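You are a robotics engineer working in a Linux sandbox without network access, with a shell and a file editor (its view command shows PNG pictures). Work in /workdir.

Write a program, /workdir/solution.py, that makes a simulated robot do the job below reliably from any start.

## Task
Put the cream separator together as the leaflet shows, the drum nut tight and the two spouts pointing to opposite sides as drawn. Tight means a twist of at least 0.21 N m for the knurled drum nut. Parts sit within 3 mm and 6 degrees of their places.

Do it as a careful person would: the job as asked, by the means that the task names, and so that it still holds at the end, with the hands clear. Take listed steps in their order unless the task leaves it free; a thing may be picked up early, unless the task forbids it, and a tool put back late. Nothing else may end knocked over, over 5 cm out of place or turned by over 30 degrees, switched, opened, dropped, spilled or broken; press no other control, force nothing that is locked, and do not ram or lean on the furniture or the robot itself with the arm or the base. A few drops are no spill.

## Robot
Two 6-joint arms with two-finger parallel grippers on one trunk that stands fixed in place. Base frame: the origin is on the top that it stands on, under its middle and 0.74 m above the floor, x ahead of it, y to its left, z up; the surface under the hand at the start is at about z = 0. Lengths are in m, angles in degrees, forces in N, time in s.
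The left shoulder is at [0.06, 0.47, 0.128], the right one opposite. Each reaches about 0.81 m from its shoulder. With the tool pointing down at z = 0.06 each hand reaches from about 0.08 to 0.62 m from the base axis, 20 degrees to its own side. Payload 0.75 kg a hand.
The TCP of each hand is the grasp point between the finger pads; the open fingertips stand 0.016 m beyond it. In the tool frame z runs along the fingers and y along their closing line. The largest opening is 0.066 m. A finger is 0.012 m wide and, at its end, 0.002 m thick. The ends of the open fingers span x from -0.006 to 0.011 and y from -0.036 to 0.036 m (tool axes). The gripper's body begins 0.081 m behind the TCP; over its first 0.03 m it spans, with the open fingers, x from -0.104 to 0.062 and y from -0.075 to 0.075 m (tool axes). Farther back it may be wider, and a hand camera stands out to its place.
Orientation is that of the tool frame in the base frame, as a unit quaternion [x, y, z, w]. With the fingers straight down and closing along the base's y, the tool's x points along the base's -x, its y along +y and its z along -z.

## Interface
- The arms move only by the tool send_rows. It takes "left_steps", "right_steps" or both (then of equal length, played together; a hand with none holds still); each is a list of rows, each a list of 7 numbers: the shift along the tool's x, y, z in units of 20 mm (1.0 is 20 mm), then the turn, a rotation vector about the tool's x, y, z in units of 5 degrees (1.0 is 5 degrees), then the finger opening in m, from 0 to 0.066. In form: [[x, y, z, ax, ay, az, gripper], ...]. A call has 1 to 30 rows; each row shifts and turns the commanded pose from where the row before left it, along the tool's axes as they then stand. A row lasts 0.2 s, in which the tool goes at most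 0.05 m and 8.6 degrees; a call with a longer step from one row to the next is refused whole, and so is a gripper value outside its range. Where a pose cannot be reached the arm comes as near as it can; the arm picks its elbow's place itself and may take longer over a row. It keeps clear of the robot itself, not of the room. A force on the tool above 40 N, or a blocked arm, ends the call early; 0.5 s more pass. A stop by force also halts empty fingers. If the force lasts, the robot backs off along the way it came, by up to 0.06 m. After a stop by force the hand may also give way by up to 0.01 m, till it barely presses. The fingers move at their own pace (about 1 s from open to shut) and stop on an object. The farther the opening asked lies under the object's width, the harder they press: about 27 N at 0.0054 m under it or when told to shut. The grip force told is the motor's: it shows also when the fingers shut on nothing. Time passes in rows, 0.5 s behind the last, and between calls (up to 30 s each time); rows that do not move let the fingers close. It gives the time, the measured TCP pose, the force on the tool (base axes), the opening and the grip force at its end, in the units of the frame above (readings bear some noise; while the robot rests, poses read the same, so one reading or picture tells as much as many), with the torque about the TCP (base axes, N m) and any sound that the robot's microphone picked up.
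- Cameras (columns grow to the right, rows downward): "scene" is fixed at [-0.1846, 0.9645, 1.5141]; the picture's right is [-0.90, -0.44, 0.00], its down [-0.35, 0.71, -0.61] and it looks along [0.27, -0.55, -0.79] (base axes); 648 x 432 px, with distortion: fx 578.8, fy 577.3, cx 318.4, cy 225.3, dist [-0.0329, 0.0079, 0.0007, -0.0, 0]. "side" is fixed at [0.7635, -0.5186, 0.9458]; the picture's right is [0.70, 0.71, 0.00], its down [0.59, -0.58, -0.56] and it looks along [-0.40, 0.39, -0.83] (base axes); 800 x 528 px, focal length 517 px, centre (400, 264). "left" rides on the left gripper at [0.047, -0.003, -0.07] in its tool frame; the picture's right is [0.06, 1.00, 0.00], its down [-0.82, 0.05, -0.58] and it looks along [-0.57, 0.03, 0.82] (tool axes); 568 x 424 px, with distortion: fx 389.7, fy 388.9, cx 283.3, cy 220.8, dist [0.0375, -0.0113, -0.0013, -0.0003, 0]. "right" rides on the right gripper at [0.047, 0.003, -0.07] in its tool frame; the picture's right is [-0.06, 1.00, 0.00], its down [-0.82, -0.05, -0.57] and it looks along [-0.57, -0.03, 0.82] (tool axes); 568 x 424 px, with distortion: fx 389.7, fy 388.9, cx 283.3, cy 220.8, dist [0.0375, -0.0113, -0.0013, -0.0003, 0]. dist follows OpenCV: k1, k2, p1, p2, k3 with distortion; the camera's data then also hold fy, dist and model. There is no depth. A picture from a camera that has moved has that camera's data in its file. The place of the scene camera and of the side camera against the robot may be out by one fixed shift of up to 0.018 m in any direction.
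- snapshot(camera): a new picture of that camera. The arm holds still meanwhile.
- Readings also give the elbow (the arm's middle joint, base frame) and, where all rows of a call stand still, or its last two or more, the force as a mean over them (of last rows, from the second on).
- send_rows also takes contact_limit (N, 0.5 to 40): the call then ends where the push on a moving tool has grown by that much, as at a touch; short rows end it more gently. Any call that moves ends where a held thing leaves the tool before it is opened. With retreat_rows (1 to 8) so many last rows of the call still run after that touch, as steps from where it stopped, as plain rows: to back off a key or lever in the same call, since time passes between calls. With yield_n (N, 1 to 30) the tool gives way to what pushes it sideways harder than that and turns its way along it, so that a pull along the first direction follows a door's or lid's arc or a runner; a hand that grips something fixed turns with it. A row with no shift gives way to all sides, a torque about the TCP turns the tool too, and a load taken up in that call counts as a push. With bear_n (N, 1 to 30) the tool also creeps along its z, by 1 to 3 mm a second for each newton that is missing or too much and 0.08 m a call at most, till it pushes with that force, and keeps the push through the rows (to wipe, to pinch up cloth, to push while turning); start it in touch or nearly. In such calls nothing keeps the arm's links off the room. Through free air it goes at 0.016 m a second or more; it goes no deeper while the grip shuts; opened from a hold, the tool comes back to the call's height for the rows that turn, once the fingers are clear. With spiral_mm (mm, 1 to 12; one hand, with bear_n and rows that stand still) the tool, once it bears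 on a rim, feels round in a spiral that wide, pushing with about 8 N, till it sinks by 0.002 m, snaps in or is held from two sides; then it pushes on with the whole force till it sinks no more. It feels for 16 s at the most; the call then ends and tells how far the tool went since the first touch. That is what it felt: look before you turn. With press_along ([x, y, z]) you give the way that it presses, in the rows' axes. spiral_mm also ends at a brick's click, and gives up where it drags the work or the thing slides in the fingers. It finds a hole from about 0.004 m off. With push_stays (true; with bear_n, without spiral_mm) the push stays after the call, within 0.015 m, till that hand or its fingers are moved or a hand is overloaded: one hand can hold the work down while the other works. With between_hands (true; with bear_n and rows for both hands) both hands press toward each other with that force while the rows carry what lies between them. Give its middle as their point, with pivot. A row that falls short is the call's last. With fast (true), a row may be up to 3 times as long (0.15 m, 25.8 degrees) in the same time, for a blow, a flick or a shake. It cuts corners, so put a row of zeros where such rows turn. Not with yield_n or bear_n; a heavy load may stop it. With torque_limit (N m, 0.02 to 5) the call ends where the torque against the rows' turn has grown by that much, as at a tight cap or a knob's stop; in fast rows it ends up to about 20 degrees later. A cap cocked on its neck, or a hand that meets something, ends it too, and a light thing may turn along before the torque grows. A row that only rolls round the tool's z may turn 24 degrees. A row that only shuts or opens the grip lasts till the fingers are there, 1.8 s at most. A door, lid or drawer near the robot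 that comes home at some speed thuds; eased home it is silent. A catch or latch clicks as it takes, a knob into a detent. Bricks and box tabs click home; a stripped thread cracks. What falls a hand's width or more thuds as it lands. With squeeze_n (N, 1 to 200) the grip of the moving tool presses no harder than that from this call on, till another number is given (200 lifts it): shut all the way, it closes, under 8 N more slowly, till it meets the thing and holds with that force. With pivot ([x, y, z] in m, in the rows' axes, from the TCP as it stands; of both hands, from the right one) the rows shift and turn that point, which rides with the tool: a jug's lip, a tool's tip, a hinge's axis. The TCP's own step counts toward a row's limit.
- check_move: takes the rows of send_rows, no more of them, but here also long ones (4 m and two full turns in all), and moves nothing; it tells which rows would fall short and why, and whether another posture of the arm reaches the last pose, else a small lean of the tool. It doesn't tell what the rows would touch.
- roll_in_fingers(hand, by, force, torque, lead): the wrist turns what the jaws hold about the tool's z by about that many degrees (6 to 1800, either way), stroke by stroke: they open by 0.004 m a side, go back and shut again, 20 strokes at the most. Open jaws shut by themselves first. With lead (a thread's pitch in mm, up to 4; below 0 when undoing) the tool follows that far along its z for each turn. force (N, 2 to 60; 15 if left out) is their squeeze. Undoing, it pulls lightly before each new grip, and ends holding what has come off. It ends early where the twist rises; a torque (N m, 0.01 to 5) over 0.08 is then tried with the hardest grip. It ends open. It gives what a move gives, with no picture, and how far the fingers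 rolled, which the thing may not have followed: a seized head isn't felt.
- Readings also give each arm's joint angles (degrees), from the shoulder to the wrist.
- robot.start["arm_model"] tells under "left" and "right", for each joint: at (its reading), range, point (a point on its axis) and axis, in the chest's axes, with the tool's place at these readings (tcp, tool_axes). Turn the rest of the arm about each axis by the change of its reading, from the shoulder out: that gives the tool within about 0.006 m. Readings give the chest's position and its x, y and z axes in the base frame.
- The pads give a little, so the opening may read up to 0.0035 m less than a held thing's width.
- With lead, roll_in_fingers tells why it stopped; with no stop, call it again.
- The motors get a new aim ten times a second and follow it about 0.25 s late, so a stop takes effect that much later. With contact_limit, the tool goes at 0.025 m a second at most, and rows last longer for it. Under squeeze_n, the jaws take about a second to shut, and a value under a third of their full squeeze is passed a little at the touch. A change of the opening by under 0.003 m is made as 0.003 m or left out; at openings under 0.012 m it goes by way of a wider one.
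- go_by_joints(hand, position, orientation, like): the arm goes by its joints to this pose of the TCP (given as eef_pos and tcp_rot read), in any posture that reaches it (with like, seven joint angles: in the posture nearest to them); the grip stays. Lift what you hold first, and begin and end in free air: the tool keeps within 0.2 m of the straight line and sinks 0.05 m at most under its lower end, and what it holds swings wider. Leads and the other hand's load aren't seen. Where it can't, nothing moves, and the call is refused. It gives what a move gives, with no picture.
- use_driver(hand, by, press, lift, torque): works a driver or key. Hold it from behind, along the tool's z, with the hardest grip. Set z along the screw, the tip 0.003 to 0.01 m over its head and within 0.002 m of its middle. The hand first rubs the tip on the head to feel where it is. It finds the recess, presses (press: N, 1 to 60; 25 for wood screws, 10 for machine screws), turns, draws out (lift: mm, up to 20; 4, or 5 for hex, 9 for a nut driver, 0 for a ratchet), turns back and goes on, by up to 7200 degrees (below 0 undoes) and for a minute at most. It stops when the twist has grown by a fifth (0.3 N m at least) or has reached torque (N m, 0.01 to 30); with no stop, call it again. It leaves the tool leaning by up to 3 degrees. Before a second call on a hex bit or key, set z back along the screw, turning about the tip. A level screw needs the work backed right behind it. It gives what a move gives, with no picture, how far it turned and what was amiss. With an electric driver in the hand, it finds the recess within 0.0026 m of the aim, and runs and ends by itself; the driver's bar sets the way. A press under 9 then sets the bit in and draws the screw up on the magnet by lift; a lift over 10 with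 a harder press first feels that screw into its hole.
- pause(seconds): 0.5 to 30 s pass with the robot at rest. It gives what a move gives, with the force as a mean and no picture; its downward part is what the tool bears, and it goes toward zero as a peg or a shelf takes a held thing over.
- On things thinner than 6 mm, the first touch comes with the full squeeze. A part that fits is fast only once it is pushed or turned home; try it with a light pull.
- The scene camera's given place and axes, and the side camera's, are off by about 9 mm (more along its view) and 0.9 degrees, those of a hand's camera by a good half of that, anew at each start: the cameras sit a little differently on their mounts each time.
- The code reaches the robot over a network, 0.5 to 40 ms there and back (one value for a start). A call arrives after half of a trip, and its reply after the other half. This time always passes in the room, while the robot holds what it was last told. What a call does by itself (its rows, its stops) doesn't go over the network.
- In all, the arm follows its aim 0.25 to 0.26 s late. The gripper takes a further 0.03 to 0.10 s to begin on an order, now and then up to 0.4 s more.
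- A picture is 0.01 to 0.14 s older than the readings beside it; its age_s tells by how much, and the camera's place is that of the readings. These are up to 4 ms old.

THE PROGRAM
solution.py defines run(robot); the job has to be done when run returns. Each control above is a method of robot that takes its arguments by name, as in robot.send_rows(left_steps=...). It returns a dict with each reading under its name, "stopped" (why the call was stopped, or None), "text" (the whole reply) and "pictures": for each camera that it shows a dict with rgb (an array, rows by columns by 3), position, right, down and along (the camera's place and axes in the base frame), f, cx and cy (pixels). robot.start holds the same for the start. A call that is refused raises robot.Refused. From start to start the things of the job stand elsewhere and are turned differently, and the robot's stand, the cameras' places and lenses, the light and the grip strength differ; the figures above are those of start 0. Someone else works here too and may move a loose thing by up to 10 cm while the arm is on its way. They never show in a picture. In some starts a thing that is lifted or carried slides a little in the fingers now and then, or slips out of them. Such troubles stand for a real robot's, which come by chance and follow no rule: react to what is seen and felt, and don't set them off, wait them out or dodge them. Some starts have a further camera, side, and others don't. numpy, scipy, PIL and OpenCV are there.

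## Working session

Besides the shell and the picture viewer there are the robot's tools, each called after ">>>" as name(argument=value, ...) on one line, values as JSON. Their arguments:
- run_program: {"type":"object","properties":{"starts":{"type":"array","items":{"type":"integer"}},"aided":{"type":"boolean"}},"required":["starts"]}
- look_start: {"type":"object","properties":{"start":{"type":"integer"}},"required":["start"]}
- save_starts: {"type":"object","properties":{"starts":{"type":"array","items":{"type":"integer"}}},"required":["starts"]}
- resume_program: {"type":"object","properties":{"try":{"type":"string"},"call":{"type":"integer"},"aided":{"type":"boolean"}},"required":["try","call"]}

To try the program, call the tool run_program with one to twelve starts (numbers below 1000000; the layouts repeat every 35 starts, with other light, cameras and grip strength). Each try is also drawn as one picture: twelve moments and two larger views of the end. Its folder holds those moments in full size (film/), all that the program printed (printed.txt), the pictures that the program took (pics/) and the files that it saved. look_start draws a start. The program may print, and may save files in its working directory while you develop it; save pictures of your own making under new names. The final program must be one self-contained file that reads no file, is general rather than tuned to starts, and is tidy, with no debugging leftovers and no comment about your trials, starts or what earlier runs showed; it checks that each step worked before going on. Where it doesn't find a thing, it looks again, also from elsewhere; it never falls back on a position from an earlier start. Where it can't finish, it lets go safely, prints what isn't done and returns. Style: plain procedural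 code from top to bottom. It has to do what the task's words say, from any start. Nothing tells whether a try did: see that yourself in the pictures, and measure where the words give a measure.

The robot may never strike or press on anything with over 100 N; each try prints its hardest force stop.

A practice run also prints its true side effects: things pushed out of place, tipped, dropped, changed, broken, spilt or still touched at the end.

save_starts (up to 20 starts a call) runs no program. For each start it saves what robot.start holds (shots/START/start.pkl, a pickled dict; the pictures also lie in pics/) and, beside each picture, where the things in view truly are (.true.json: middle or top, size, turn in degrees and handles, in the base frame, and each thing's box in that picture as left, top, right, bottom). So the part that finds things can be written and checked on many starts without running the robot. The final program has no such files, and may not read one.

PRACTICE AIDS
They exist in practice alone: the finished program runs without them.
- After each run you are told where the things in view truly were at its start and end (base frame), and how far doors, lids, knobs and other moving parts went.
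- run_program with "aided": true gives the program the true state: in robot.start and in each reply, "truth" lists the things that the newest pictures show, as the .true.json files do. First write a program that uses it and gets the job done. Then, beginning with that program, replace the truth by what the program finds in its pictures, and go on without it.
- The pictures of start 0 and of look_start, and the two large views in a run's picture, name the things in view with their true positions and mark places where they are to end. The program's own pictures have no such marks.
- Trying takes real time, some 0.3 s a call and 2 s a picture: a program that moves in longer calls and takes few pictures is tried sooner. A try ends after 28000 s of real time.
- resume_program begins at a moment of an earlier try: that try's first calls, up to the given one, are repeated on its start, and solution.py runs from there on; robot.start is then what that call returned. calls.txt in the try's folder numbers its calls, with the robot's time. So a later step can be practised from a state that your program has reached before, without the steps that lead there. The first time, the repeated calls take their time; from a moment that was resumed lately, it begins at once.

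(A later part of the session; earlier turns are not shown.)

```bash
cd /workdir && cat src/20_shapes.py src/30_vision.py src/35_room.py
```

```text
# ---------------------------------------------------------------------------------------------
# Shapes: a profile (radius, height) that is turned about the z axis, or straight edges

def shape(colour, profile=(), faint=(), edges=(), box=None, rest=0.0):
    """faint: profile corners that make no edge in a picture; box: the low and high corner of
    what stands out from the profile; rest: the height at which it is laid out."""
    profile = np.array(profile, float).reshape(-1, 2)
    radius, height = profile.max(0, initial=0)
    return Record(colour=colour, profile=profile, faint=faint, rest=rest, radius=radius, height=height,
                  edges=np.array(edges, float).reshape(-1, 2, 3), distances=None,
                  box=None if box is None else np.array(box, float))


def polyline(*corners):
    return list(zip(corners, corners[1:]))


def mirrored(edges):
    return edges + [[(x, -y, z) for x, y, z in edge] for edge in edges]


def arc(radius, height, start, end, centre=(0, 0)):
    return polyline(*[(centre[0] + radius * np.cos(angle), centre[1] + radius * np.sin(angle), height)
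                      for angle in np.linspace(start, end, 7) * DEG])


def finger_corners(opening):
    """The outline of the finger on the tool's +y side, as its hand's camera sees it."""
    corners = np.array([[15.0, 15.1, -15], [8.8, 1.55, 16.1], [8.8, 0.05, 16.1], [-1.0, -0.1, 15.9],
                        [-17.85, 4.6, -30]])
    return corners + Y * opening / 2


SHAPES = {
    "base": shape("red", [(72.1, 0), (72.1, 6), (70.1, 8), (62, 8), (53, 65), (46.6, 65), (46.6, 70),
                          (44.8, 72), (42, 72), (42.1, 65), (14, 65), (14, 67), (0, 67)], faint=(7, 10)),
    "bottom": shape("white", [(10, 0), (10, 15), (32, 15), (32, 21), (26, 21), (25, 24), (7, 24), (7, 87),
                              (5.8, 87), (5.8, 97), (5, 97), (5, 100), (0, 100)], faint=(0, 1, 8, 9, 10)),
    "seal": shape("black", [(30, 0), (30, 4), (26.3, 4), (26.3, 0), (30, 0)], faint=(4,), rest=16),
    "distributor": shape("white", [(25, 0), (25, 1.8), (13.4, 15.4), (10, 15.3), (10, 53), (9.4, 54),
                                   (7.3, 54), (7.3, 0)], faint=(5,)),
    "disc": shape("white", [(25.5, 0), (25.5, 1.1), (13.85, 14.6), (10.5, 14.6), (10.5, 13.5), (24, 0.1)],
                  faint=(4, 5), rest=21),
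    "top disc": shape("yellow", [(25.5, 0), (25.5, 1.1), (13.8, 14.2), (13.8, 22.8), (10.4, 22.8),
                                 (10.4, 14), (24, 0.1)], faint=(5, 6), rest=21),
    "hood": shape("white", [(31.05, 0), (31.05, 37), (18, 52), (18, 62), (7.4, 62), (7.4, 58)], faint=(5,)),
    "nut": shape("yellow", [(16, 0), (16, 14), (6.25, 14), (6.25, 0)]),
    "skim spout": shape("blue", [(51, 0), (51, 60), (46.7, 60), (46.5, 65), (44.9, 67), (43.3, 67),
                                 (43.5, 55.5), (47, 55), (47, 38.5), (36, 38.4), (36, 35.5)],
                        box=[(50, -9, 26), (117, 9, 49)]),
    "cream spout": shape("yellow", [(51, 0), (51, 46), (46.7, 46), (46.5, 51), (44.9, 53), (43.3, 53),
                                    (43.5, 41.5), (47, 41), (47, 24.3), (36, 22.5), (36, 19)], faint=(10,),
                         box=[(50, -9, 10), (117, 9, 35)]),
    "chamber": shape("white", [(51, 0), (51, 38), (47, 38), (47, 12), (24.4, 12), (24.4, 19.4), (21.7, 19.4),
                               (21.7, 12), (0, 12)]),
    "float": shape("orange", [(20, 0), (20, 9.6), (7.9, 9.6), (7.9, 22.9), (0, 22.9)]),
    "bowl": shape("white", [(46.5, 0), (46.5, 8), (85.9, 35.3), (85.9, 72.1), (82.3, 72.1), (82.3, 35.4),
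                            (48, 10.1), (11, 10.1), (11, 28), (6, 28), (6, 10)], faint=(10,)),
    "tap": shape("black", [(5.4, 0), (5.4, 59), (11, 59), (11, 80), (9.8, 81.3), (0, 81.3)], faint=(4,)),
    "holder": shape("white", [(26, 0), (26.1, 5.3), (10.9, 7), (11.1, 27.6), (6.1, 27.6), (6, 5)], faint=(5,)),
    "peg": shape("blue", [(14, 0), (14, 22), (10, 36), (0, 36)]),
    "seal stand": shape("white", [(50, 0), (50, 6), (40, 16), (0, 16)]),
    "arm foot": shape("black", [(110, 0), (110, 20), (60, 20), (60, 150), (0, 150)]),
    "pole": shape("black", [(52, 0), (52, 90), (25, 90), (25, 600), (0, 600)]),
    "leaflet": shape("white", box=[(0, -212, 0), (170, 212, 305)]),
}

# Edges that tell how a thing is turned about its axis
LEAFLET_LEAN = turn(27 * DEG * Y)
MARKS = {
    "base": mirrored(arc(3.8, 11, 0, 360, (47.1, 47.1)) + arc(3.8, 11, 0, 360, (-47.1, 47.1))),
    "bottom": (polyline(*[(10.8 * x, 10.8 * y, 0) for x, y in ((1, 1), (-1, 1), (-1, -1), (1, -1), (1, 1))])
               + mirrored([[(x, 10.8, z), (x, 10.8, z + 5)] for x in (-10.8, 10.8) for z in (0, 2, 4, 6, 8, 10)])),
    "skim spout": mirrored([[(53, y, 48), (115, y, 38)] for y in (6.3, 8.9)]),
    "cream spout": mirrored([[(53, y, 34), (115, y, 22)] for y in (6.3, 8.9)]),
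    "seal": mirrored([[(-33, y, 0), (33, y, 0)] for y in (14.5, 21.7)]
                     + polyline((-36, 0, -10), (-36, 40, -10), (36, 40, -10), (36, 0, -10))),
    "leaflet": mirrored(polyline((0, 0, 2), (0, 210, 2), LEAFLET_LEAN @ (0, 210, 290))),
}


# ---------------------------------------------------------------------------------------------
# Fitting shapes in pictures

def make_view(picture):
    rgb = picture["rgb"]
    told = frame(1000 * np.array(picture["position"]), Rotation.from_matrix(
        np.array([picture["right"], picture["down"], picture["along"]]).T).as_matrix())
    return Record(rgb=rgb, told=told, pose=told, light=None, directions=None, colours=None, adjusted=False,
                  focal=np.array([picture["f"], picture.get("fy", picture["f"])]),
                  centre=np.array([picture["cx"], picture["cy"]]),
                  lens=np.array(picture.get("dist", np.zeros(5))),
                  size=np.array(rgb.shape[1::-1]), covered=np.zeros(rgb.shape[:2], np.uint8))


def project(view, points):
    seen = local(view.pose, points)
    depth = np.maximum(seen[..., 2], 1.0)
    x, y = np.clip(seen[..., 0] / depth, -9, 9), np.clip(seen[..., 1] / depth, -9, 9)
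    k1, k2, p1, p2, k3 = view.lens
    r2 = np.minimum(x * x + y * y, 1.5)
    gain = 1 + r2 * (k1 + r2 * (k2 + r2 * k3))
    return view.centre + view.focal * np.stack([x * gain + 2 * p1 * x * y + p2 * (r2 + 2 * x * x),
                                                y * gain + 2 * p2 * x * y + p1 * (r2 + 2 * y * y)], -1)


def pixel_motion(view, points):
    """For each point, the 2 x 3 matrix that tells how its pixel moves when it does."""
    seen = local(view.pose, points)
    slope = seen[:, :2] / seen[:, 2:]
    axes = view.pose[:3, :3].T
    return (axes[:2] - slope[:, :, None] * axes[2]) * (view.focal / seen[:, 2:])[:, :, None]


def pixels_on_level(view, pixels, height):
    """Where the rays of these pixels meet a level plane."""
    rays = np.c_[(pixels - view.centre) / view.focal, np.ones(len(pixels))] @ view.pose[:3, :3].T
    eye = view.pose[:3, 3]
    return eye + rays * ((height - eye[2]) / np.minimum(rays[:, 2], -1e-3))[:, None]


def in_sight(view, pixels, border=4):
    inside = ((pixels > border) & (pixels < view.size - 1 - border)).all(-1)
    column, row = pixels[inside].astype(int).T
    inside[inside] = view.covered[row, column] == 0
    return inside


def hidden_by(profile, points, eye):
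    """Which points a turned profile hides from the eye; all in the profile's own frame."""
    rays = unit(eye - points)
    rays[np.abs(rays[:, 2]) < 1e-4, 2] = 1e-4
    (r, z), (dr, dz) = profile[:-1].T, np.diff(profile, axis=0).T
    t0, t1 = (z - points[:, 2:]) / rays[:, 2:], dz / rays[:, 2:]
    x0, y0 = points[:, :1] + t0 * rays[:, :1], points[:, 1:2] + t0 * rays[:, 1:2]
    x1, y1 = t1 * rays[:, :1], t1 * rays[:, 1:2]
    a, b, c = x1 * x1 + y1 * y1 - dr * dr + 1e-30, x0 * x1 + y0 * y1 - r * dr, x0 * x0 + y0 * y0 - r * r
    square = b * b - a * c
    root = np.sqrt(np.maximum(square, 0))
    hit = np.zeros(square.shape, bool)
    for s in ((root - b) / a, (-root - b) / a):
        hit |= (square > 0) & (s >= 0) & (s <= 1) & (t0 + s * t1 > 0.5)
    return hit.any(1)


def outline(form, eye, spacing):
    """Points on the edges that a shape shows to the eye, and their tangents, in its own frame."""
    points, tangents = [], []
    reach, bearing = max(length(eye[:2]), 1e-6), np.arctan2(eye[1], eye[0])
    for index, (r, z) in enumerate(form.profile):
        if r > 0 and index not in form.faint:
            count = int(np.clip(2 * np.pi * r / spacing, 10, 120))
            angles = bearing + (np.arange(count) + 0.5) * 2 * np.pi / count
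            cos, sin = np.cos(angles), np.sin(angles)
            points.append(np.stack([r * cos, r * sin, np.full(count, z)], 1))
            tangents.append(np.stack([-sin, cos, np.zeros(count)], 1))
    lines = list(form.edges)
    for index, ((r0, z0), (r1, z1)) in enumerate(zip(form.profile, form.profile[1:])):
        if z1 - z0 > 2.5 and not {index, index + 1} <= set(form.faint):
            cosine = (r0 + (r1 - r0) * (eye[2] - z0) / (z1 - z0)) / reach
            for angle in bearing + np.array([-1, 1]) * np.arccos(cosine) if abs(cosine) < 1 else ():
                side = np.array([np.cos(angle), np.sin(angle), 0])
                lines.append((r0 * side + z0 * Z, r1 * side + z1 * Z))
    for start, end in lines:
        along, ray = end - start, unit(eye - start)
        count = int(np.clip(length(along - ray * (along @ ray)) / spacing, 1, 60))
        points.append(start + along * ((np.arange(count) + 0.5) / count)[:, None])
        tangents.append(np.tile(unit(along), (count, 1)))
    points, tangents = np.vstack(points), np.vstack(tangents)
    shown = ~hidden_by(form.profile, points, eye) if len(form.profile) else slice(None)
    return points[shown], tangents[shown]


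def unhidden(points, eye, others):
    """Which points no other thing hides from the eye."""
    shown = np.ones(len(points), bool)
    rays = eye - points
    for other in others:
        form = other.shape
        offset = carry(other.pose, Z * form.height / 2) - points
        along = np.clip((offset * rays).sum(1) / (rays * rays).sum(1), 0, 1)
        near = shown & (length(offset - along[:, None] * rays) < np.hypot(form.radius, form.height / 2))
        if near.any() and len(form.profile):
            shown[near] = ~hidden_by(form.profile, local(other.pose, points[near]), local(other.pose, eye))
    return shown


def visible_edges(view, form, pose, others=(), pixel_step=3.0):
    """Edge points of a shape that the picture should show, their normals in the picture, and the
    share of its outline that they make up."""
    eye = view.pose[:3, 3]
    spacing = pixel_step * length(carry(pose, Z * form.height / 2) - eye) / view.focal[0]
    points, tangents = outline(form, local(pose, eye), spacing)
    total = max(len(points), 1)
    points, tangents = carry(pose, points), tangents @ pose[:3, :3].T
    keep = in_sight(view, project(view, points)) & (local(view.pose, points)[:, 2] > 10)
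    keep[keep] = unhidden(points[keep], eye, others)
    points, tangents = points[keep], tangents[keep]
    along = unit(project(view, points + 0.1 * tangents) - project(view, points))
    return points, along[:, ::-1] * [1, -1], len(points) / total


def direction_maps(view):
    """For each of twelve directions, how clearly each pixel lies on an edge across it."""
    if view.directions is None:
        image = cv2.GaussianBlur(view.rgb.astype(np.float32), (0, 0), 0.6)
        gain = 0.5 / np.sqrt(cv2.blur(image, (5, 5)) + 4)
        gx, gy = cv2.Sobel(image, -1, 1, 0) * gain, cv2.Sobel(image, -1, 0, 1) * gain
        xx, xy, yy = (cv2.transform(product, np.ones((1, 3))) for product in (gx * gx, gx * gy, gy * gy))
        power = xx + yy
        strength = power / (power + 0.5 * cv2.GaussianBlur(power, (0, 0), 2.5) + 2) * (view.covered == 0)
        angle = (np.arctan2(2 * xy, xx - yy) * (128 / np.pi)).round().astype(int).astype(np.uint8)
        maps = []
        for index in range(12):
            table = (255 * np.cos(np.pi * (np.arange(256) / 256 - index / 12)) ** 8).astype(np.float32)
            maps.append(cv2.GaussianBlur(strength * cv2.LUT(angle, table), (0, 0), 1.1).astype(np.uint8))
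        view.directions = np.stack(maps)
        view.directions[:, [0, -1]] = view.directions[:, :, [0, -1]] = 0
    return view.directions


def colour_maps(view):
    """Which pixels have each of the parts' colours, against the grey of the table."""
    if view.colours is None:
        rgb = cv2.GaussianBlur(view.rgb, (0, 0), 0.8) + np.float32(6)
        sample = rgb[::6, ::6][view.covered[::6, ::6] == 0]
        tint = sample.max(1) / sample.min(1)
        grey = np.median(sample[tint < max(1.35, np.quantile(tint, 0.2))], axis=0)
        r, g, b = cv2.split(rgb / grey)
        view.colours = {"red": (r > 1.45 * g) & (g < 1.3 * b), "orange": (r > 1.3 * g) & (g > 1.2 * b),
                        "yellow": (g > 1.25 * b) & (r > 0.9 * g) & (r < 1.55 * g), "blue": b > 1.3 * r}
        plain = ~np.any(list(view.colours.values()), axis=0)
        view.colours.update(black=plain & (g < 0.7), white=plain & (g > 0.5))
    return view.colours


def colour_share(view, form, fit):
    """The share of a fit's edges that have the shape's colour on one side at least."""
    sides = [np.clip(fit.pixels + k * fit.normals + 0.5, 0, view.size - 1).astype(int) for k in (-2, 2)]
    mask = colour_maps(view)[form.colour]
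    return np.mean(np.any([mask[side[:, 1], side[:, 0]] for side in sides], axis=0))


def edge_scores(view, points, normals, shifts):
    """For each shift of the points, how well they lie on edges of the picture (0 to 1)."""
    maps = direction_maps(view)
    layers = np.round(np.arctan2(normals[:, 1], normals[:, 0]) * 12 / np.pi).astype(np.int32) % 12
    start, motion = project(view, points) + 0.5, pixel_motion(view, points)
    column, row = (np.clip((shifts @ motion[:, k].T + start[:, k]).astype(np.int32), 0, view.size[k] - 1)
                   for k in (0, 1))
    return maps.ravel()[(layers * view.size[1] + row) * view.size[0] + column].mean(1) / 255


def ranked_poses(view, form, poses, shifts, others=()):
    """These poses, each with the best of these shifts, in the order of how well they lie on edges."""
    ranked = []
    for pose in poses:
        points, normals, _ = visible_edges(view, form, pose, others, 6.0)
        every = len(points) // 100 + 1
        scores = edge_scores(view, points[::every], normals[::every], shifts) if len(points) >= 10 else None
        ranked.append((0.0, pose) if scores is None else (scores.max(), moved(pose, shifts[scores.argmax()])))
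    return [pose for _, pose in sorted(ranked, key=lambda entry: -entry[0])]


def sight_shifts(view, pose, across, along):
    """A grid of shifts across and along the line of sight, about a pixel and a half apart."""
    ray = pose[:3, 3] - view.pose[:3, 3]
    step = max(1.5 * length(ray) / view.focal[0], across / 14)
    side = unit(np.cross(ray, view.pose[:3, 1]))
    axes = np.array([side, np.cross(unit(ray), side), unit(ray)])
    return grid(span(across, step), span(across, step), span(along, 4 * step)) @ axes


def find_edges(view, pixels, normals, width):
    """For each pixel, the offset along its normal to the most likely edge, and that edge's strength."""
    if view.light is None:
        view.light = cv2.GaussianBlur((view.rgb / np.float32(255)) ** 2.2, (0, 0), 0.6)
    offsets = span(np.ceil(2.5 * width) + 1, 0.5)
    line = pixels[:, None] + offsets[:, None] * normals[:, None]
    beside = (normals[:, ::-1] * [1, -1])[:, None]
    colours = sum(cv2.remap(view.light, (line + k * beside).astype(np.float32), None, cv2.INTER_LINEAR,
                            borderMode=cv2.BORDER_REPLICATE) for k in (-1, 0, 1)) / 3
    change = length(colours[:, 2:] - colours[:, :-2])
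    before, middle, after = change[:, :-2], change[:, 1:-1], change[:, 2:]
    offsets, strength = offsets[2:-2], 30 * middle / (colours[:, 2:-2].mean(2) + 0.002) ** 0.77
    merit = ((middle >= after) & (middle > before)) * np.sqrt(strength) * np.exp(-0.5 * (offsets / width) ** 2)
    pick = np.arange(len(pixels)), merit.argmax(1)
    a, b, c = before[pick], middle[pick], after[pick]
    fine = np.clip(0.25 * (a - c) / np.minimum(a - 2 * b + c, -1e-6), -0.5, 0.5)
    return offsets[pick[1]] + fine, strength[pick] * (merit[pick] > 0)


def spread(shift, spin):
    """The covariance of a pose that is unsure by so much along and about each axis."""
    return np.diag(np.r_[np.ones(3) * shift, np.ones(3) * spin] ** 2)


def fit_pose(view, form, pose, others=(), slack=spread(3.0, 2 * DEG), widths=(2.0, 1.5, 1.0, 1.0),
             expected=None):
    """Draws a shape's pose onto the picture's edges, held near the expected pose by its slack.
    Gives None if too little of it is in sight."""
    start = pose if expected is None else expected
    stiffness = np.linalg.inv(slack)
    for index, width in enumerate(widths):
        if index % 2 == 0:
            points, normals, share = visible_edges(view, form, pose, others)
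            if len(points) < 20:
                return None
            own = local(pose, points)
        points = carry(pose, own)
        offsets, strength = find_edges(view, project(view, points), normals, width)
        weights = 2 * np.clip((strength - 2) / 8, 0, 1) / (1 + (offsets / (0.7 * width)) ** 2) ** 2
        shift = np.einsum("ni,nij->nj", normals, pixel_motion(view, points))
        rows = np.c_[shift, np.cross(points - pose[:3, 3], shift)]
        information, pull = rows.T @ (rows * weights[:, None]), rows.T @ (weights * offsets)
        back = np.r_[start[:3, 3] - pose[:3, 3], turn_between(pose, start)]
        step = np.linalg.solve(information + stiffness, pull + stiffness @ back)
        pose = moved(pose, step[:3], step[3:])
    rest = np.linalg.solve(information + stiffness / 30, pull - information @ step)
    return Record(pose=pose, unbiased=moved(pose, rest[:3], rest[3:]), information=information,
                  share=share, pixels=project(view, carry(pose, own)), normals=normals,
                  quality=np.mean((np.abs(offsets - rows @ step) < 0.8) & (strength > 3)))


# ---------------------------------------------------------------------------------------------
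# Keeping clear of things

TIPS = np.array([3.9, 0.0, 16.0])      # the middle between the fingertips, in the tool's frame
FAR = 40.0                             # wider gaps all count the same
HAND_BOXES = np.array([[(-22, -76, -108), (24, 76, -81)], [(24, -12, -92), (64, 12, -66)],
                       [(-106, -32, -145), (-22, 32, -83)], [(-40, -35, -230), (35, 35, -108)]], float)


def box_points(box, step=16):
    points = grid(*[np.linspace(low, high, int((high - low) / step) + 2) for low, high in box.T])
    return points[((points == box[0]) | (points == box[1])).any(1)]


def hand_points(opening, tips=True):
    """Points all over the hand, in the tool's frame."""
    points = [box_points(box) for box in HAND_BOXES]
    for back in (0, 6) * tips + (12, 18, 25, 33, 42, 52, 62, 74, 86):
        flare = min(back, 60)
        across = np.linspace(-1 - 0.37 * flare, 8.8 + 0.2 * flare + 10 * (back > 50), 3 + back // 25)
        faces = opening / 2 + np.array([0.1 * flare, 1.5 + 0.433 * flare])
        points.append(grid(across, np.r_[faces, -faces], [TIPS[2] - back]))
    return np.vstack(points)


def shape_points(form):
    """Points all over a shape, in its own frame."""
    points = [] if form.box is None else [box_points(form.box, 12)]
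    for start, end in zip(form.profile, form.profile[1:]):
        for r, z in np.linspace(start, end, int(length(end - start) / 15) + 1, endpoint=False):
            angles = np.linspace(0, 2 * np.pi, int(r / 2.2) + 5)
            points.append(np.c_[r * np.cos(angles), r * np.sin(angles), np.full(len(angles), z)])
    return np.vstack(points)


def load_points(arm):
    """Points all over the hand and what it holds."""
    points = hand_points(arm.width if arm.held else max(arm.opening, arm.width))
    return np.vstack([points, carry(arm.hold, shape_points(arm.held.shape))]) if arm.held else points


def gaps_to(thing, points):
    """How far each point is from a thing."""
    form, own = thing.shape, local(thing.pose, points)
    gaps = np.full(points.shape[:-1], FAR)
    if len(form.profile):
        if form.distances is None:
            corners = np.vstack([form.profile, [form.profile[-1, 0], form.profile[0, 1]]]) + [0, FAR]
            free = np.ones((int(2 * (form.height + 2 * FAR)), int(2 * (form.radius + FAR))), np.uint8)
            cv2.fillPoly(free, [np.round(2 * corners).astype(np.int32)], 0)
            form.distances = cv2.distanceTransform(free, cv2.DIST_L2, 5) / 2
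        rows, columns = form.distances.shape
        gaps = form.distances[np.clip(2 * (own[..., 2] + FAR) + 0.5, 0, rows - 1).astype(int),
                              np.minimum(2 * np.hypot(own[..., 0], own[..., 1]) + 0.5, columns - 1).astype(int)]
    if form.box is not None:
        gaps = np.minimum(gaps, length(own - np.clip(own, *form.box)))
    return gaps


def present(w, *but):
    return [thing for thing in w.things if thing.state != "gone" and not any(thing is other for other in but)]


def other_arm(w, arm):
    return w.arms[HANDS[1 - HANDS.index(arm.hand)]]


def arm_points(arm, q, cloud):
    """Points all over the forearm, and those of a cloud that rides with the tool."""
    tool, axes, joints = chain(arm.hand, q)
    sides = 35 * np.array([axes[2], np.cross(axes[2], axes[3])])
    forearm = np.linspace(joints[2], joints[3], 11)[:, None] + np.vstack([sides, -sides])
    return carry(arm.stand, np.vstack([carry(tool, cloud), forearm.reshape(-1, 3)]))


def room(w, arm, path, cloud, *but):
    """For each of these joint angles, the narrowest gap between the arm and what is around it."""
    points = np.array([arm_points(arm, q, cloud) for q in path])
    low, high = points.min((0, 1)), points.max((0, 1))
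    gaps = np.minimum(points[..., 2].min(1) - w.floor, FAR)
    for thing in present(w, arm.held, *but) + w.fixtures:
        form = thing.shape
        middle = carry(thing.pose, Z * form.height / 2)
        if form.box is not None or (length(middle - np.clip(middle, low, high))
                                    < np.hypot(form.radius, form.height / 2) + FAR):
            gaps = np.minimum(gaps, gaps_to(thing, points).min(1) - 5 * (thing.name == "tap"))
    other = other_arm(w, arm)
    if other.held:
        tree = cKDTree(arm_points(other, true_joints(other), load_points(other)))
        gaps = np.minimum(gaps, tree.query(points, distance_upper_bound=2 * FAR)[0].min(1) - 20)
    return gaps
```

```bash
cd /workdir && cat src/40_motion.py src/50_model.py
```

```text
# ---------------------------------------------------------------------------------------------
# Moving the soft arms

WIDE = 66.0
SAG = np.array([0, -0.22, -0.11, -1.0, -0.7, 0]) * DEG        # per N m of weight on the joint
FRICTION = np.array([0.17, 0.49, 0.82, 0.16, 0.33, 0.23]) * DEG
FRICTION_PER_LOAD = np.array([0, 0.1, -0.09, 0, 0, 0]) * DEG
LEAST_MOVE = np.array([0.05, 0.06, 0.06, 0.1, 0.08, 0.1]) * DEG   # a joint sticks on anything less
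ROW_SHIFT, ROW_TURN = 48.0, 8.3 * DEG
MARGIN = 20.0                                                 # the gap that is kept on the way


def make_arm(hand):
    return Record(hand=hand, read=None, width=WIDE, opening=WIDE, command=None, lost=True,
                  goal=None, side=np.zeros(6), trail=np.zeros((2, 6)), twist=0.0,
                  errors=np.zeros(17), offsets=np.zeros(6), stand=np.eye(4),
                  told_mount=None, seen_mount=None, mount=None, mount_quality=-1.0, blank=None,
                  held=None, hold=None, unsure=None)


def take_reading(w, reading):
    for hand, arm in w.arms.items():
        arm.read = read_joints(reading, hand)
        arm.width = 1000 * reading[hand + "_gripper_width"]
        arm.twist = read_pose(reading, hand)[:3, 2] @ reading[hand + "_moment"]
    return reading


def trailing(arm, q):
    """How far each joint's aim has to be ahead of the joint to move it backward and forward."""
    pose, axes, points = chain(arm.hand, q)
    shoulder, elbow, wrist = points[1:4]
    centres = np.array([(shoulder + elbow) / 2, (elbow + wrist) / 2, wrist + 80 * pose[:3, 2]])
    masses = np.array([0.8, 0.7, 0.8]) * (np.arange(3) >= np.array([[3], [0], [1], [2], [2], [3]]))
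    levers = np.einsum("jm,jmk->jk", masses, centres - points[:, None]) / 1000
    load = (np.cross(levers, -9.81 * Z) * axes).sum(1)
    friction = FRICTION + FRICTION_PER_LOAD * np.abs(load)
    return SAG * load + np.array([-friction, friction]) + arm.trail


def renew_aim(w, arm):
    """In free air, sets the arm's aim outright, since after a stop it is known only roughly."""
    try:
        take_reading(w, w.robot.go_by_joints(
            hand=arm.hand, position=(arm.command[:3, 3] / 1000).tolist(),
            orientation=Rotation.from_matrix(arm.command[:3, :3]).as_quat().tolist()))
        arm.lost, arm.goal = False, None
    except w.robot.Refused:
        pass


def send_poses(w, arm, poses, **options):
    """Sends the arm's aim through these poses. Tells whether a limit that was asked for stopped it."""
    rows, aims = [], [arm.command]
    for pose in poses:
        shift, spin = pose[:3, 3] - aims[-1][:3, 3], turn_between(aims[-1], pose)
        count = int(max(length(shift) / ROW_SHIFT, length(spin) / ROW_TURN)) + 1
        for _ in range(count):
            axes = aims[-1][:3, :3]
            rows.append(np.r_[shift @ axes / 20 / count, spin @ axes / (5 * DEG) / count,
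                              arm.opening / 1000].round(9).tolist())
            aims.append(moved(aims[-1], shift / count, spin / count))
    for first in range(0, len(rows), 30):
        before = chain(arm.hand, arm.read)[0]
        reading = take_reading(w, w.robot.send_rows(**{arm.hand + "_steps": rows[first:first + 30]}, **options))
        if reading["stopped"] or "bear_n" in options:
            now = chain(arm.hand, arm.read)[0]
            arm.command = moved(aims[first], now[:3, 3] - before[:3, 3], turn_between(before, now))
            arm.lost, arm.goal = True, None
            if not {"contact_limit", "bear_n"} & set(options):
                arm.command = now
                raise Mishap(reading["stopped"])
            return True
    arm.command = aims[-1]
    return False


def drive(w, arm, path, free=True, **options):
    """Takes the arm through these true joint angles, aiming ahead by what each joint trails.
    In free air it learns from where the arm ends. Tells whether a limit stopped it."""
    if arm.goal is None:
        arm.goal, arm.side = arm.read, np.zeros(6)
    goals, aims = [arm.goal], []
    for q in path:
        goal = q - arm.offsets
        going = np.abs(goal - arm.goal) > LEAST_MOVE
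        arm.goal, arm.side = np.where(going, goal, arm.goal), np.where(going, np.sign(goal - arm.goal), arm.side)
        back, forth = trailing(arm, goal)
        aims.append(goal + (forth + back) / 2 + arm.side * (forth - back) / 2)
        goals.append(arm.goal)
    stopped = send_poses(w, arm, [chain(arm.hand, aim)[0] for aim in aims + aims[-1:]], **options)
    if free and not arm.lost:
        ways = np.ptp(goals, axis=0)
        miss = np.clip(goal - arm.read, -DEG, DEG) * (ways > 0)
        arm.trail += np.where([arm.side < 0, arm.side > 0], 0.5, 0.25 if ways.max() > 10 * DEG else 0.0) * miss
    return stopped


def set_fingers(w, arm, opening, squeeze=200):
    arm.opening = opening
    send_poses(w, arm, [arm.command], squeeze_n=squeeze)


def eased(count):
    """Shares of a way for so many rows, with a soft start and end."""
    speeds = np.minimum(np.minimum(np.arange(count) + 0.7, np.arange(count)[::-1] + 0.35), 2)
    return np.cumsum(speeds) / speeds.sum()


def joint_path(arm, start, end):
    """Joint angles from start to end, moving all joints evenly."""
    poses = [tool_pose(arm, q) for q in np.linspace(start, end, 4)]
    far = sum(max(length(b[:3, 3] - a[:3, 3]) / 36, length(turn_between(a, b)) / (7.4 * DEG))
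              for a, b in zip(poses, poses[1:]))
    return [start + (end - start) * share for share in eased(int(far + 2.5))]


def straight_path(arm, start, end, pace):
    """Joint angles along the straight line between two tool poses, at so many mm a row."""
    shift, spin = end[:3, 3] - start[:3, 3], turn_between(start, end)
    far = max(length(shift) / pace, length(spin) / (5 * DEG))
    path = [joints_for(arm, moved(start, shift * share, spin * share)) for share in eased(int(far + 2.2))]
    if any(q is None for q in path):
        raise Mishap("a place is out of reach")
    return path


def glide(w, arm, pose, pace=12.0, free=True, **options):
    """Moves the tool straight to a pose."""
    return drive(w, arm, straight_path(arm, tool_pose(arm), pose, pace), free, **options)


def run_up(arm, pose, point, height):
    """A pose above this one from which all joints come to it in motion, so that none sticks.
    The given point of the tool comes straight down."""
    centre = carry(pose, point)
    outward = unit((centre - SHOULDER[arm.hand]) * [1, 1, 0])
    return raised(turned_about(pose, centre, 1.2 * DEG * outward), height)


def settle(w, arm, pose, point, across, up, tries=5):
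    """Comes down to a pose again and again, until a point of the tool is near enough to its place."""
    for attempt in range(tries):
        miss = carry(pose, point) - carry(tool_pose(arm), point)
        if length(miss[:2]) < across * (1 + 0.12 * attempt) and abs(miss[2]) < up:
            return
        start = run_up(arm, pose, point, 9)
        drive(w, arm, straight_path(arm, tool_pose(arm), start, 12) + straight_path(arm, start, pose, 3.5))


def lifted(arm, q, height, reach):
    """Joint angles with the tool at least this high and the wrist at most this far out."""
    pose = chain(arm.hand, q)[0]
    pose[2, 3] = max(pose[2, 3], height)
    wrist = pose[:3, 3] - WRIST_TO_TOOL * pose[:3, 2] - SHOULDER[arm.hand]
    reach = min(reach, np.sqrt(max(588 ** 2 - wrist[2] ** 2, 100)))
    pose[:2, 3] -= unit(wrist[:2]) * max(length(wrist[:2]) - reach, 0)
    q = unchain(arm.hand, pose)
    return np.clip(q, *(JOINT_RANGE + arm.offsets + np.array([[3], [-3]]) * DEG))


def travel(w, arm, pose):
    """Takes the tool to a pose by the shortest way that keeps clear of everything."""
    if arm.lost:
        renew_aim(w, arm)
    start, goal, cloud = true_joints(arm), joints_for(arm, pose), load_points(arm)
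    if goal is None:
        raise Mishap("a place is out of reach")
    ways = [[start, goal]]
    for height, reach in grid((110, 160, 210, 260, 320, 380), (600, 400, 280)):
        up, over = lifted(arm, start, height, 600), lifted(arm, goal, height, 600)
        inner = [lifted(arm, q, height, reach) for q in (start, goal)]
        ways += [[start, inner[0], goal], [start, inner[1], goal], [start, *inner, goal],
                 [start, up, *inner, over, goal]]
    paths = [[q for a, b in zip(way, way[1:]) if np.abs(b - a).max() > 0.5 * DEG or b is goal
              for q in joint_path(arm, a, b)] for way in ways]
    ends, best = room(w, arm, [start, goal], cloud), (-np.inf, None)
    for path in sorted(paths, key=len):
        places = np.array([tool_pose(arm, q)[:3, 3] for q in [start] + path])
        wanted = np.minimum(0.7 * ends[0] + 0.2 * length(places[1:] - places[0]),
                            0.7 * ends[1] + 0.2 * length(places[1:] - places[-1]))
        share = (room(w, arm, path, cloud) / np.clip(wanted, 1, MARGIN)).min()
        best = max(best, (share, path), key=lambda entry: entry[0])
        if share >= 1:
            break
    if best[0] < 0.4:
        raise Mishap("there is no clear way")
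    drive(w, arm, best[1])


def around_shoulder(arm, bearing, reach, height, yaw=0.0, tilt=0.0):
    return frame(SHOULDER[arm.hand] * [1, 1, 0] + turn(bearing * Z) @ [reach, 0, height],
                 pointing(bearing + yaw, tilt))


def park(w, arm):
    travel(w, arm, around_shoulder(arm, 0, 260, 260))


def take_turn(w, arm):
    """Makes this the arm that works; the other one waits at its own side."""
    if w.working is not None and w.working is not arm:
        park(w, w.working)
    w.working = arm
    return arm


# ---------------------------------------------------------------------------------------------
# Calibrating the arms on what their cameras see

ERROR_SIZES = np.r_[[3 * DEG] * 6, [4.0] * 3, [0.4 * DEG] * 2, [0.3] * 3, [0.2 * DEG] * 3]
PLAY = np.array([0.06, 0.06, 0.08, 0.1, 0.1, 0.1]) * DEG      # what a joint differs from view to view


def find_mount(arm, picture):
    """Measures where the hand's camera sits, from the open fingers in its picture."""
    view = make_view(picture)
    if arm.told_mount is None:
        arm.told_mount = invert(chain(arm.hand, arm.read)[0]) @ view.told
    view.pose = arm.told_mount
    fingers = shape("black", edges=mirrored(polyline(*finger_corners(arm.width))))
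    pose = ranked_poses(view, fingers, [frame(shift) for shift in grid(*[span(16, 8)] * 3)],
                        grid(*[span(4.2, 0.6)] * 3))[0]
    fit = fit_pose(view, fingers, pose, slack=spread(5.0, 0.4 * DEG), widths=(2, 2, 1.5, 1, 1, 1))
    if fit.quality > arm.mount_quality:
        arm.seen_mount = arm.mount = invert(fit.pose) @ arm.told_mount
        arm.mount_quality = fit.quality
        arm.blank = Record(focal=view.focal, centre=view.centre, lens=view.lens, size=view.size,
                           covered=finger_cover(view, arm))


def finger_cover(view, arm):
    """The pixels that the hand's own fingers cover."""
    bare = Record(**{**vars(view), "pose": arm.mount})
    corners = finger_corners(arm.width)
    flare = corners[0] + [[0, 60, -40], [3, 60, -14], [3, 6.3, -14]]
    root = corners[-1] + np.array([[-9, 2.5, -24], [0, 60, -24]])
    cover = np.zeros(view.rgb.shape[:2], np.uint8)
    for side in (1, -1):
        pixels = project(bare, np.vstack([flare, corners, root]) * [1, side, 1])
        cv2.fillPoly(cover, [pixels.round().astype(np.int32)], 1)
    return cv2.dilate(cover, cv2.getStructuringElement(cv2.MORPH_ELLIPSE, (9, 9)))


def hand_view(arm, picture):
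    view = make_view(picture)
    view.arm, view.q = arm, unchain(arm.hand, view.told @ invert(arm.told_mount))
    view.play, view.sightings = np.zeros(6), []
    view.pose, view.covered = camera_pose(view)[0], finger_cover(view, arm)
    return view


def camera_pose(view):
    """Where the camera was by the calibration, and its twist for each of the arm's errors."""
    arm = view.arm
    tool, axes, points = chain(arm.hand, view.q + arm.errors[:6] + view.play)
    tool = arm.stand @ tool
    camera = tool @ arm.mount
    turns = np.vstack([axes @ arm.stand[:3, :3].T, X, Y, tool[:3, :3].T])
    pivots = np.vstack([carry(arm.stand, points), [SHOULDER[arm.hand]] * 2, [camera[:3, 3]] * 3])
    twists = np.zeros((17, 6))
    twists[np.r_[:6, 9:11, 14:17]] = np.c_[np.cross(pivots, turns), turns]
    twists[6:9, :3], twists[11:14, :3] = np.eye(3), tool[:3, :3].T
    return camera, twists


def make_sighting(view, thing, fit):
    """A fit as a measurement in the camera's axes, no surer than shapes are known."""
    ray = fit.pose[:3, 3] - view.pose[:3, 3]
    floor = spread(0.1 + 0.0004 * length(ray), 0.25 * DEG)
    floor[:3, :3] += np.outer(ray, ray) * 0.004 ** 2
    weight = np.linalg.solve(np.eye(6) + fit.information @ floor, fit.information)
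    axes = np.kron(np.eye(2), view.pose[:3, :3])
    return Record(thing=thing, pose=invert(view.pose) @ fit.unbiased, weight=axes.T @ weight @ axes, trust=1.0)


def add_sighting(view, thing, fit):
    view.sightings.append(make_sighting(view, thing, fit))


def calibrate(w, rounds=2):
    """Adjusts the arms' errors and the places of the things that were seen standing."""
    views = [view for view in w.views if view.sightings]
    things = list({id(s.thing): s.thing for view in views for s in view.sightings}.values())
    column = {id(thing): 34 + 2 * index for index, thing in enumerate(things)}
    size = 34 + 2 * len(things)
    prior = np.r_[ERROR_SIZES, ERROR_SIZES, [300.0] * (size - 34)] ** -2
    for _ in range(rounds):
        matrix, pull, plays = np.diag(prior), np.zeros(size), []
        pull[:34] = -prior[:34] * np.r_[w.arms["left"].errors, w.arms["right"].errors]
        for view in views:
            view.pose, twists = camera_pose(view)
            axes = np.kron(np.eye(2), view.pose[:3, :3])
            used = np.r_[17 * HANDS.index(view.arm.hand) + np.arange(17),
                         [column[id(s.thing)] + k for s in view.sightings for k in (0, 1)]]
            block, force = np.zeros((len(used),) * 2), np.zeros(len(used))
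            for index, sighting in enumerate(view.sightings):
                pose = view.pose @ sighting.pose
                gap = np.r_[sighting.thing.pose[:3, 3] - pose[:3, 3], pose[1, 2], -pose[0, 2], 0]
                rows = np.zeros((len(used), 6))
                rows[:17] = twists
                rows[:17, :3] += np.cross(twists[:, 3:], pose[:3, 3])
                rows[17 + 2 * index:19 + 2 * index, :2] = -np.eye(2)
                weight = axes @ sighting.weight @ axes.T
                if view.adjusted:
                    sighting.trust = 1 / (1 + gap @ weight @ gap / 16)
                weighted = rows @ weight * sighting.trust
                block, force = block + weighted @ rows.T, force + weighted @ gap
            play = np.linalg.solve(block[:6, :6] + np.diag(PLAY ** -2),
                                   np.c_[force[:6] - view.play / PLAY ** 2, block[:6]])
            matrix[np.ix_(used, used)] += block - block[:, :6] @ play[:, 1:]
            pull[used] += force - block[:, :6] @ play[:, 0]
            plays.append((used, play))
        spreads = np.linalg.inv(matrix)
        step = spreads @ pull
        for view, (used, play) in zip(views, plays):
            view.play, view.adjusted = view.play + play[:, 0] - play[:, 1:] @ step[used], True
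        for thing in things:
            thing.pose[:2, 3] += step[column[id(thing)]:][:2]
        for index, arm in enumerate(w.arms.values()):
            own = slice(17 * index, 17 * index + 17)
            errors = arm.errors = arm.errors + step[own]
            shoulder = frame(SHOULDER[arm.hand])
            arm.stand = moved(shoulder, errors[6:9], np.r_[errors[9:11], 0]) @ invert(shoulder)
            arm.mount = moved(arm.seen_mount, errors[11:14], errors[14:17])
    w.spreads, w.columns = spreads, column
    for view in w.views:
        view.pose = camera_pose(view)[0]
        view.arm.offsets = view.arm.errors[:6] + view.play


def doubt(w, view, thing):
    """How far a thing may be from where a view should show it, by what the calibration knows."""
    twists = camera_pose(view)[1]
    rows = np.zeros((len(w.spreads), 3))
    rows[17 * HANDS.index(view.arm.hand):][:17] = twists[:, :3] + np.cross(twists[:, 3:], thing.pose[:3, 3])
    if id(thing) in w.columns:
        rows[w.columns[id(thing)]:][:2, :2] = -np.eye(2)
    return 2 + 2.5 * np.sqrt(np.linalg.eigvalsh(rows.T @ w.spreads @ rows).max())
```

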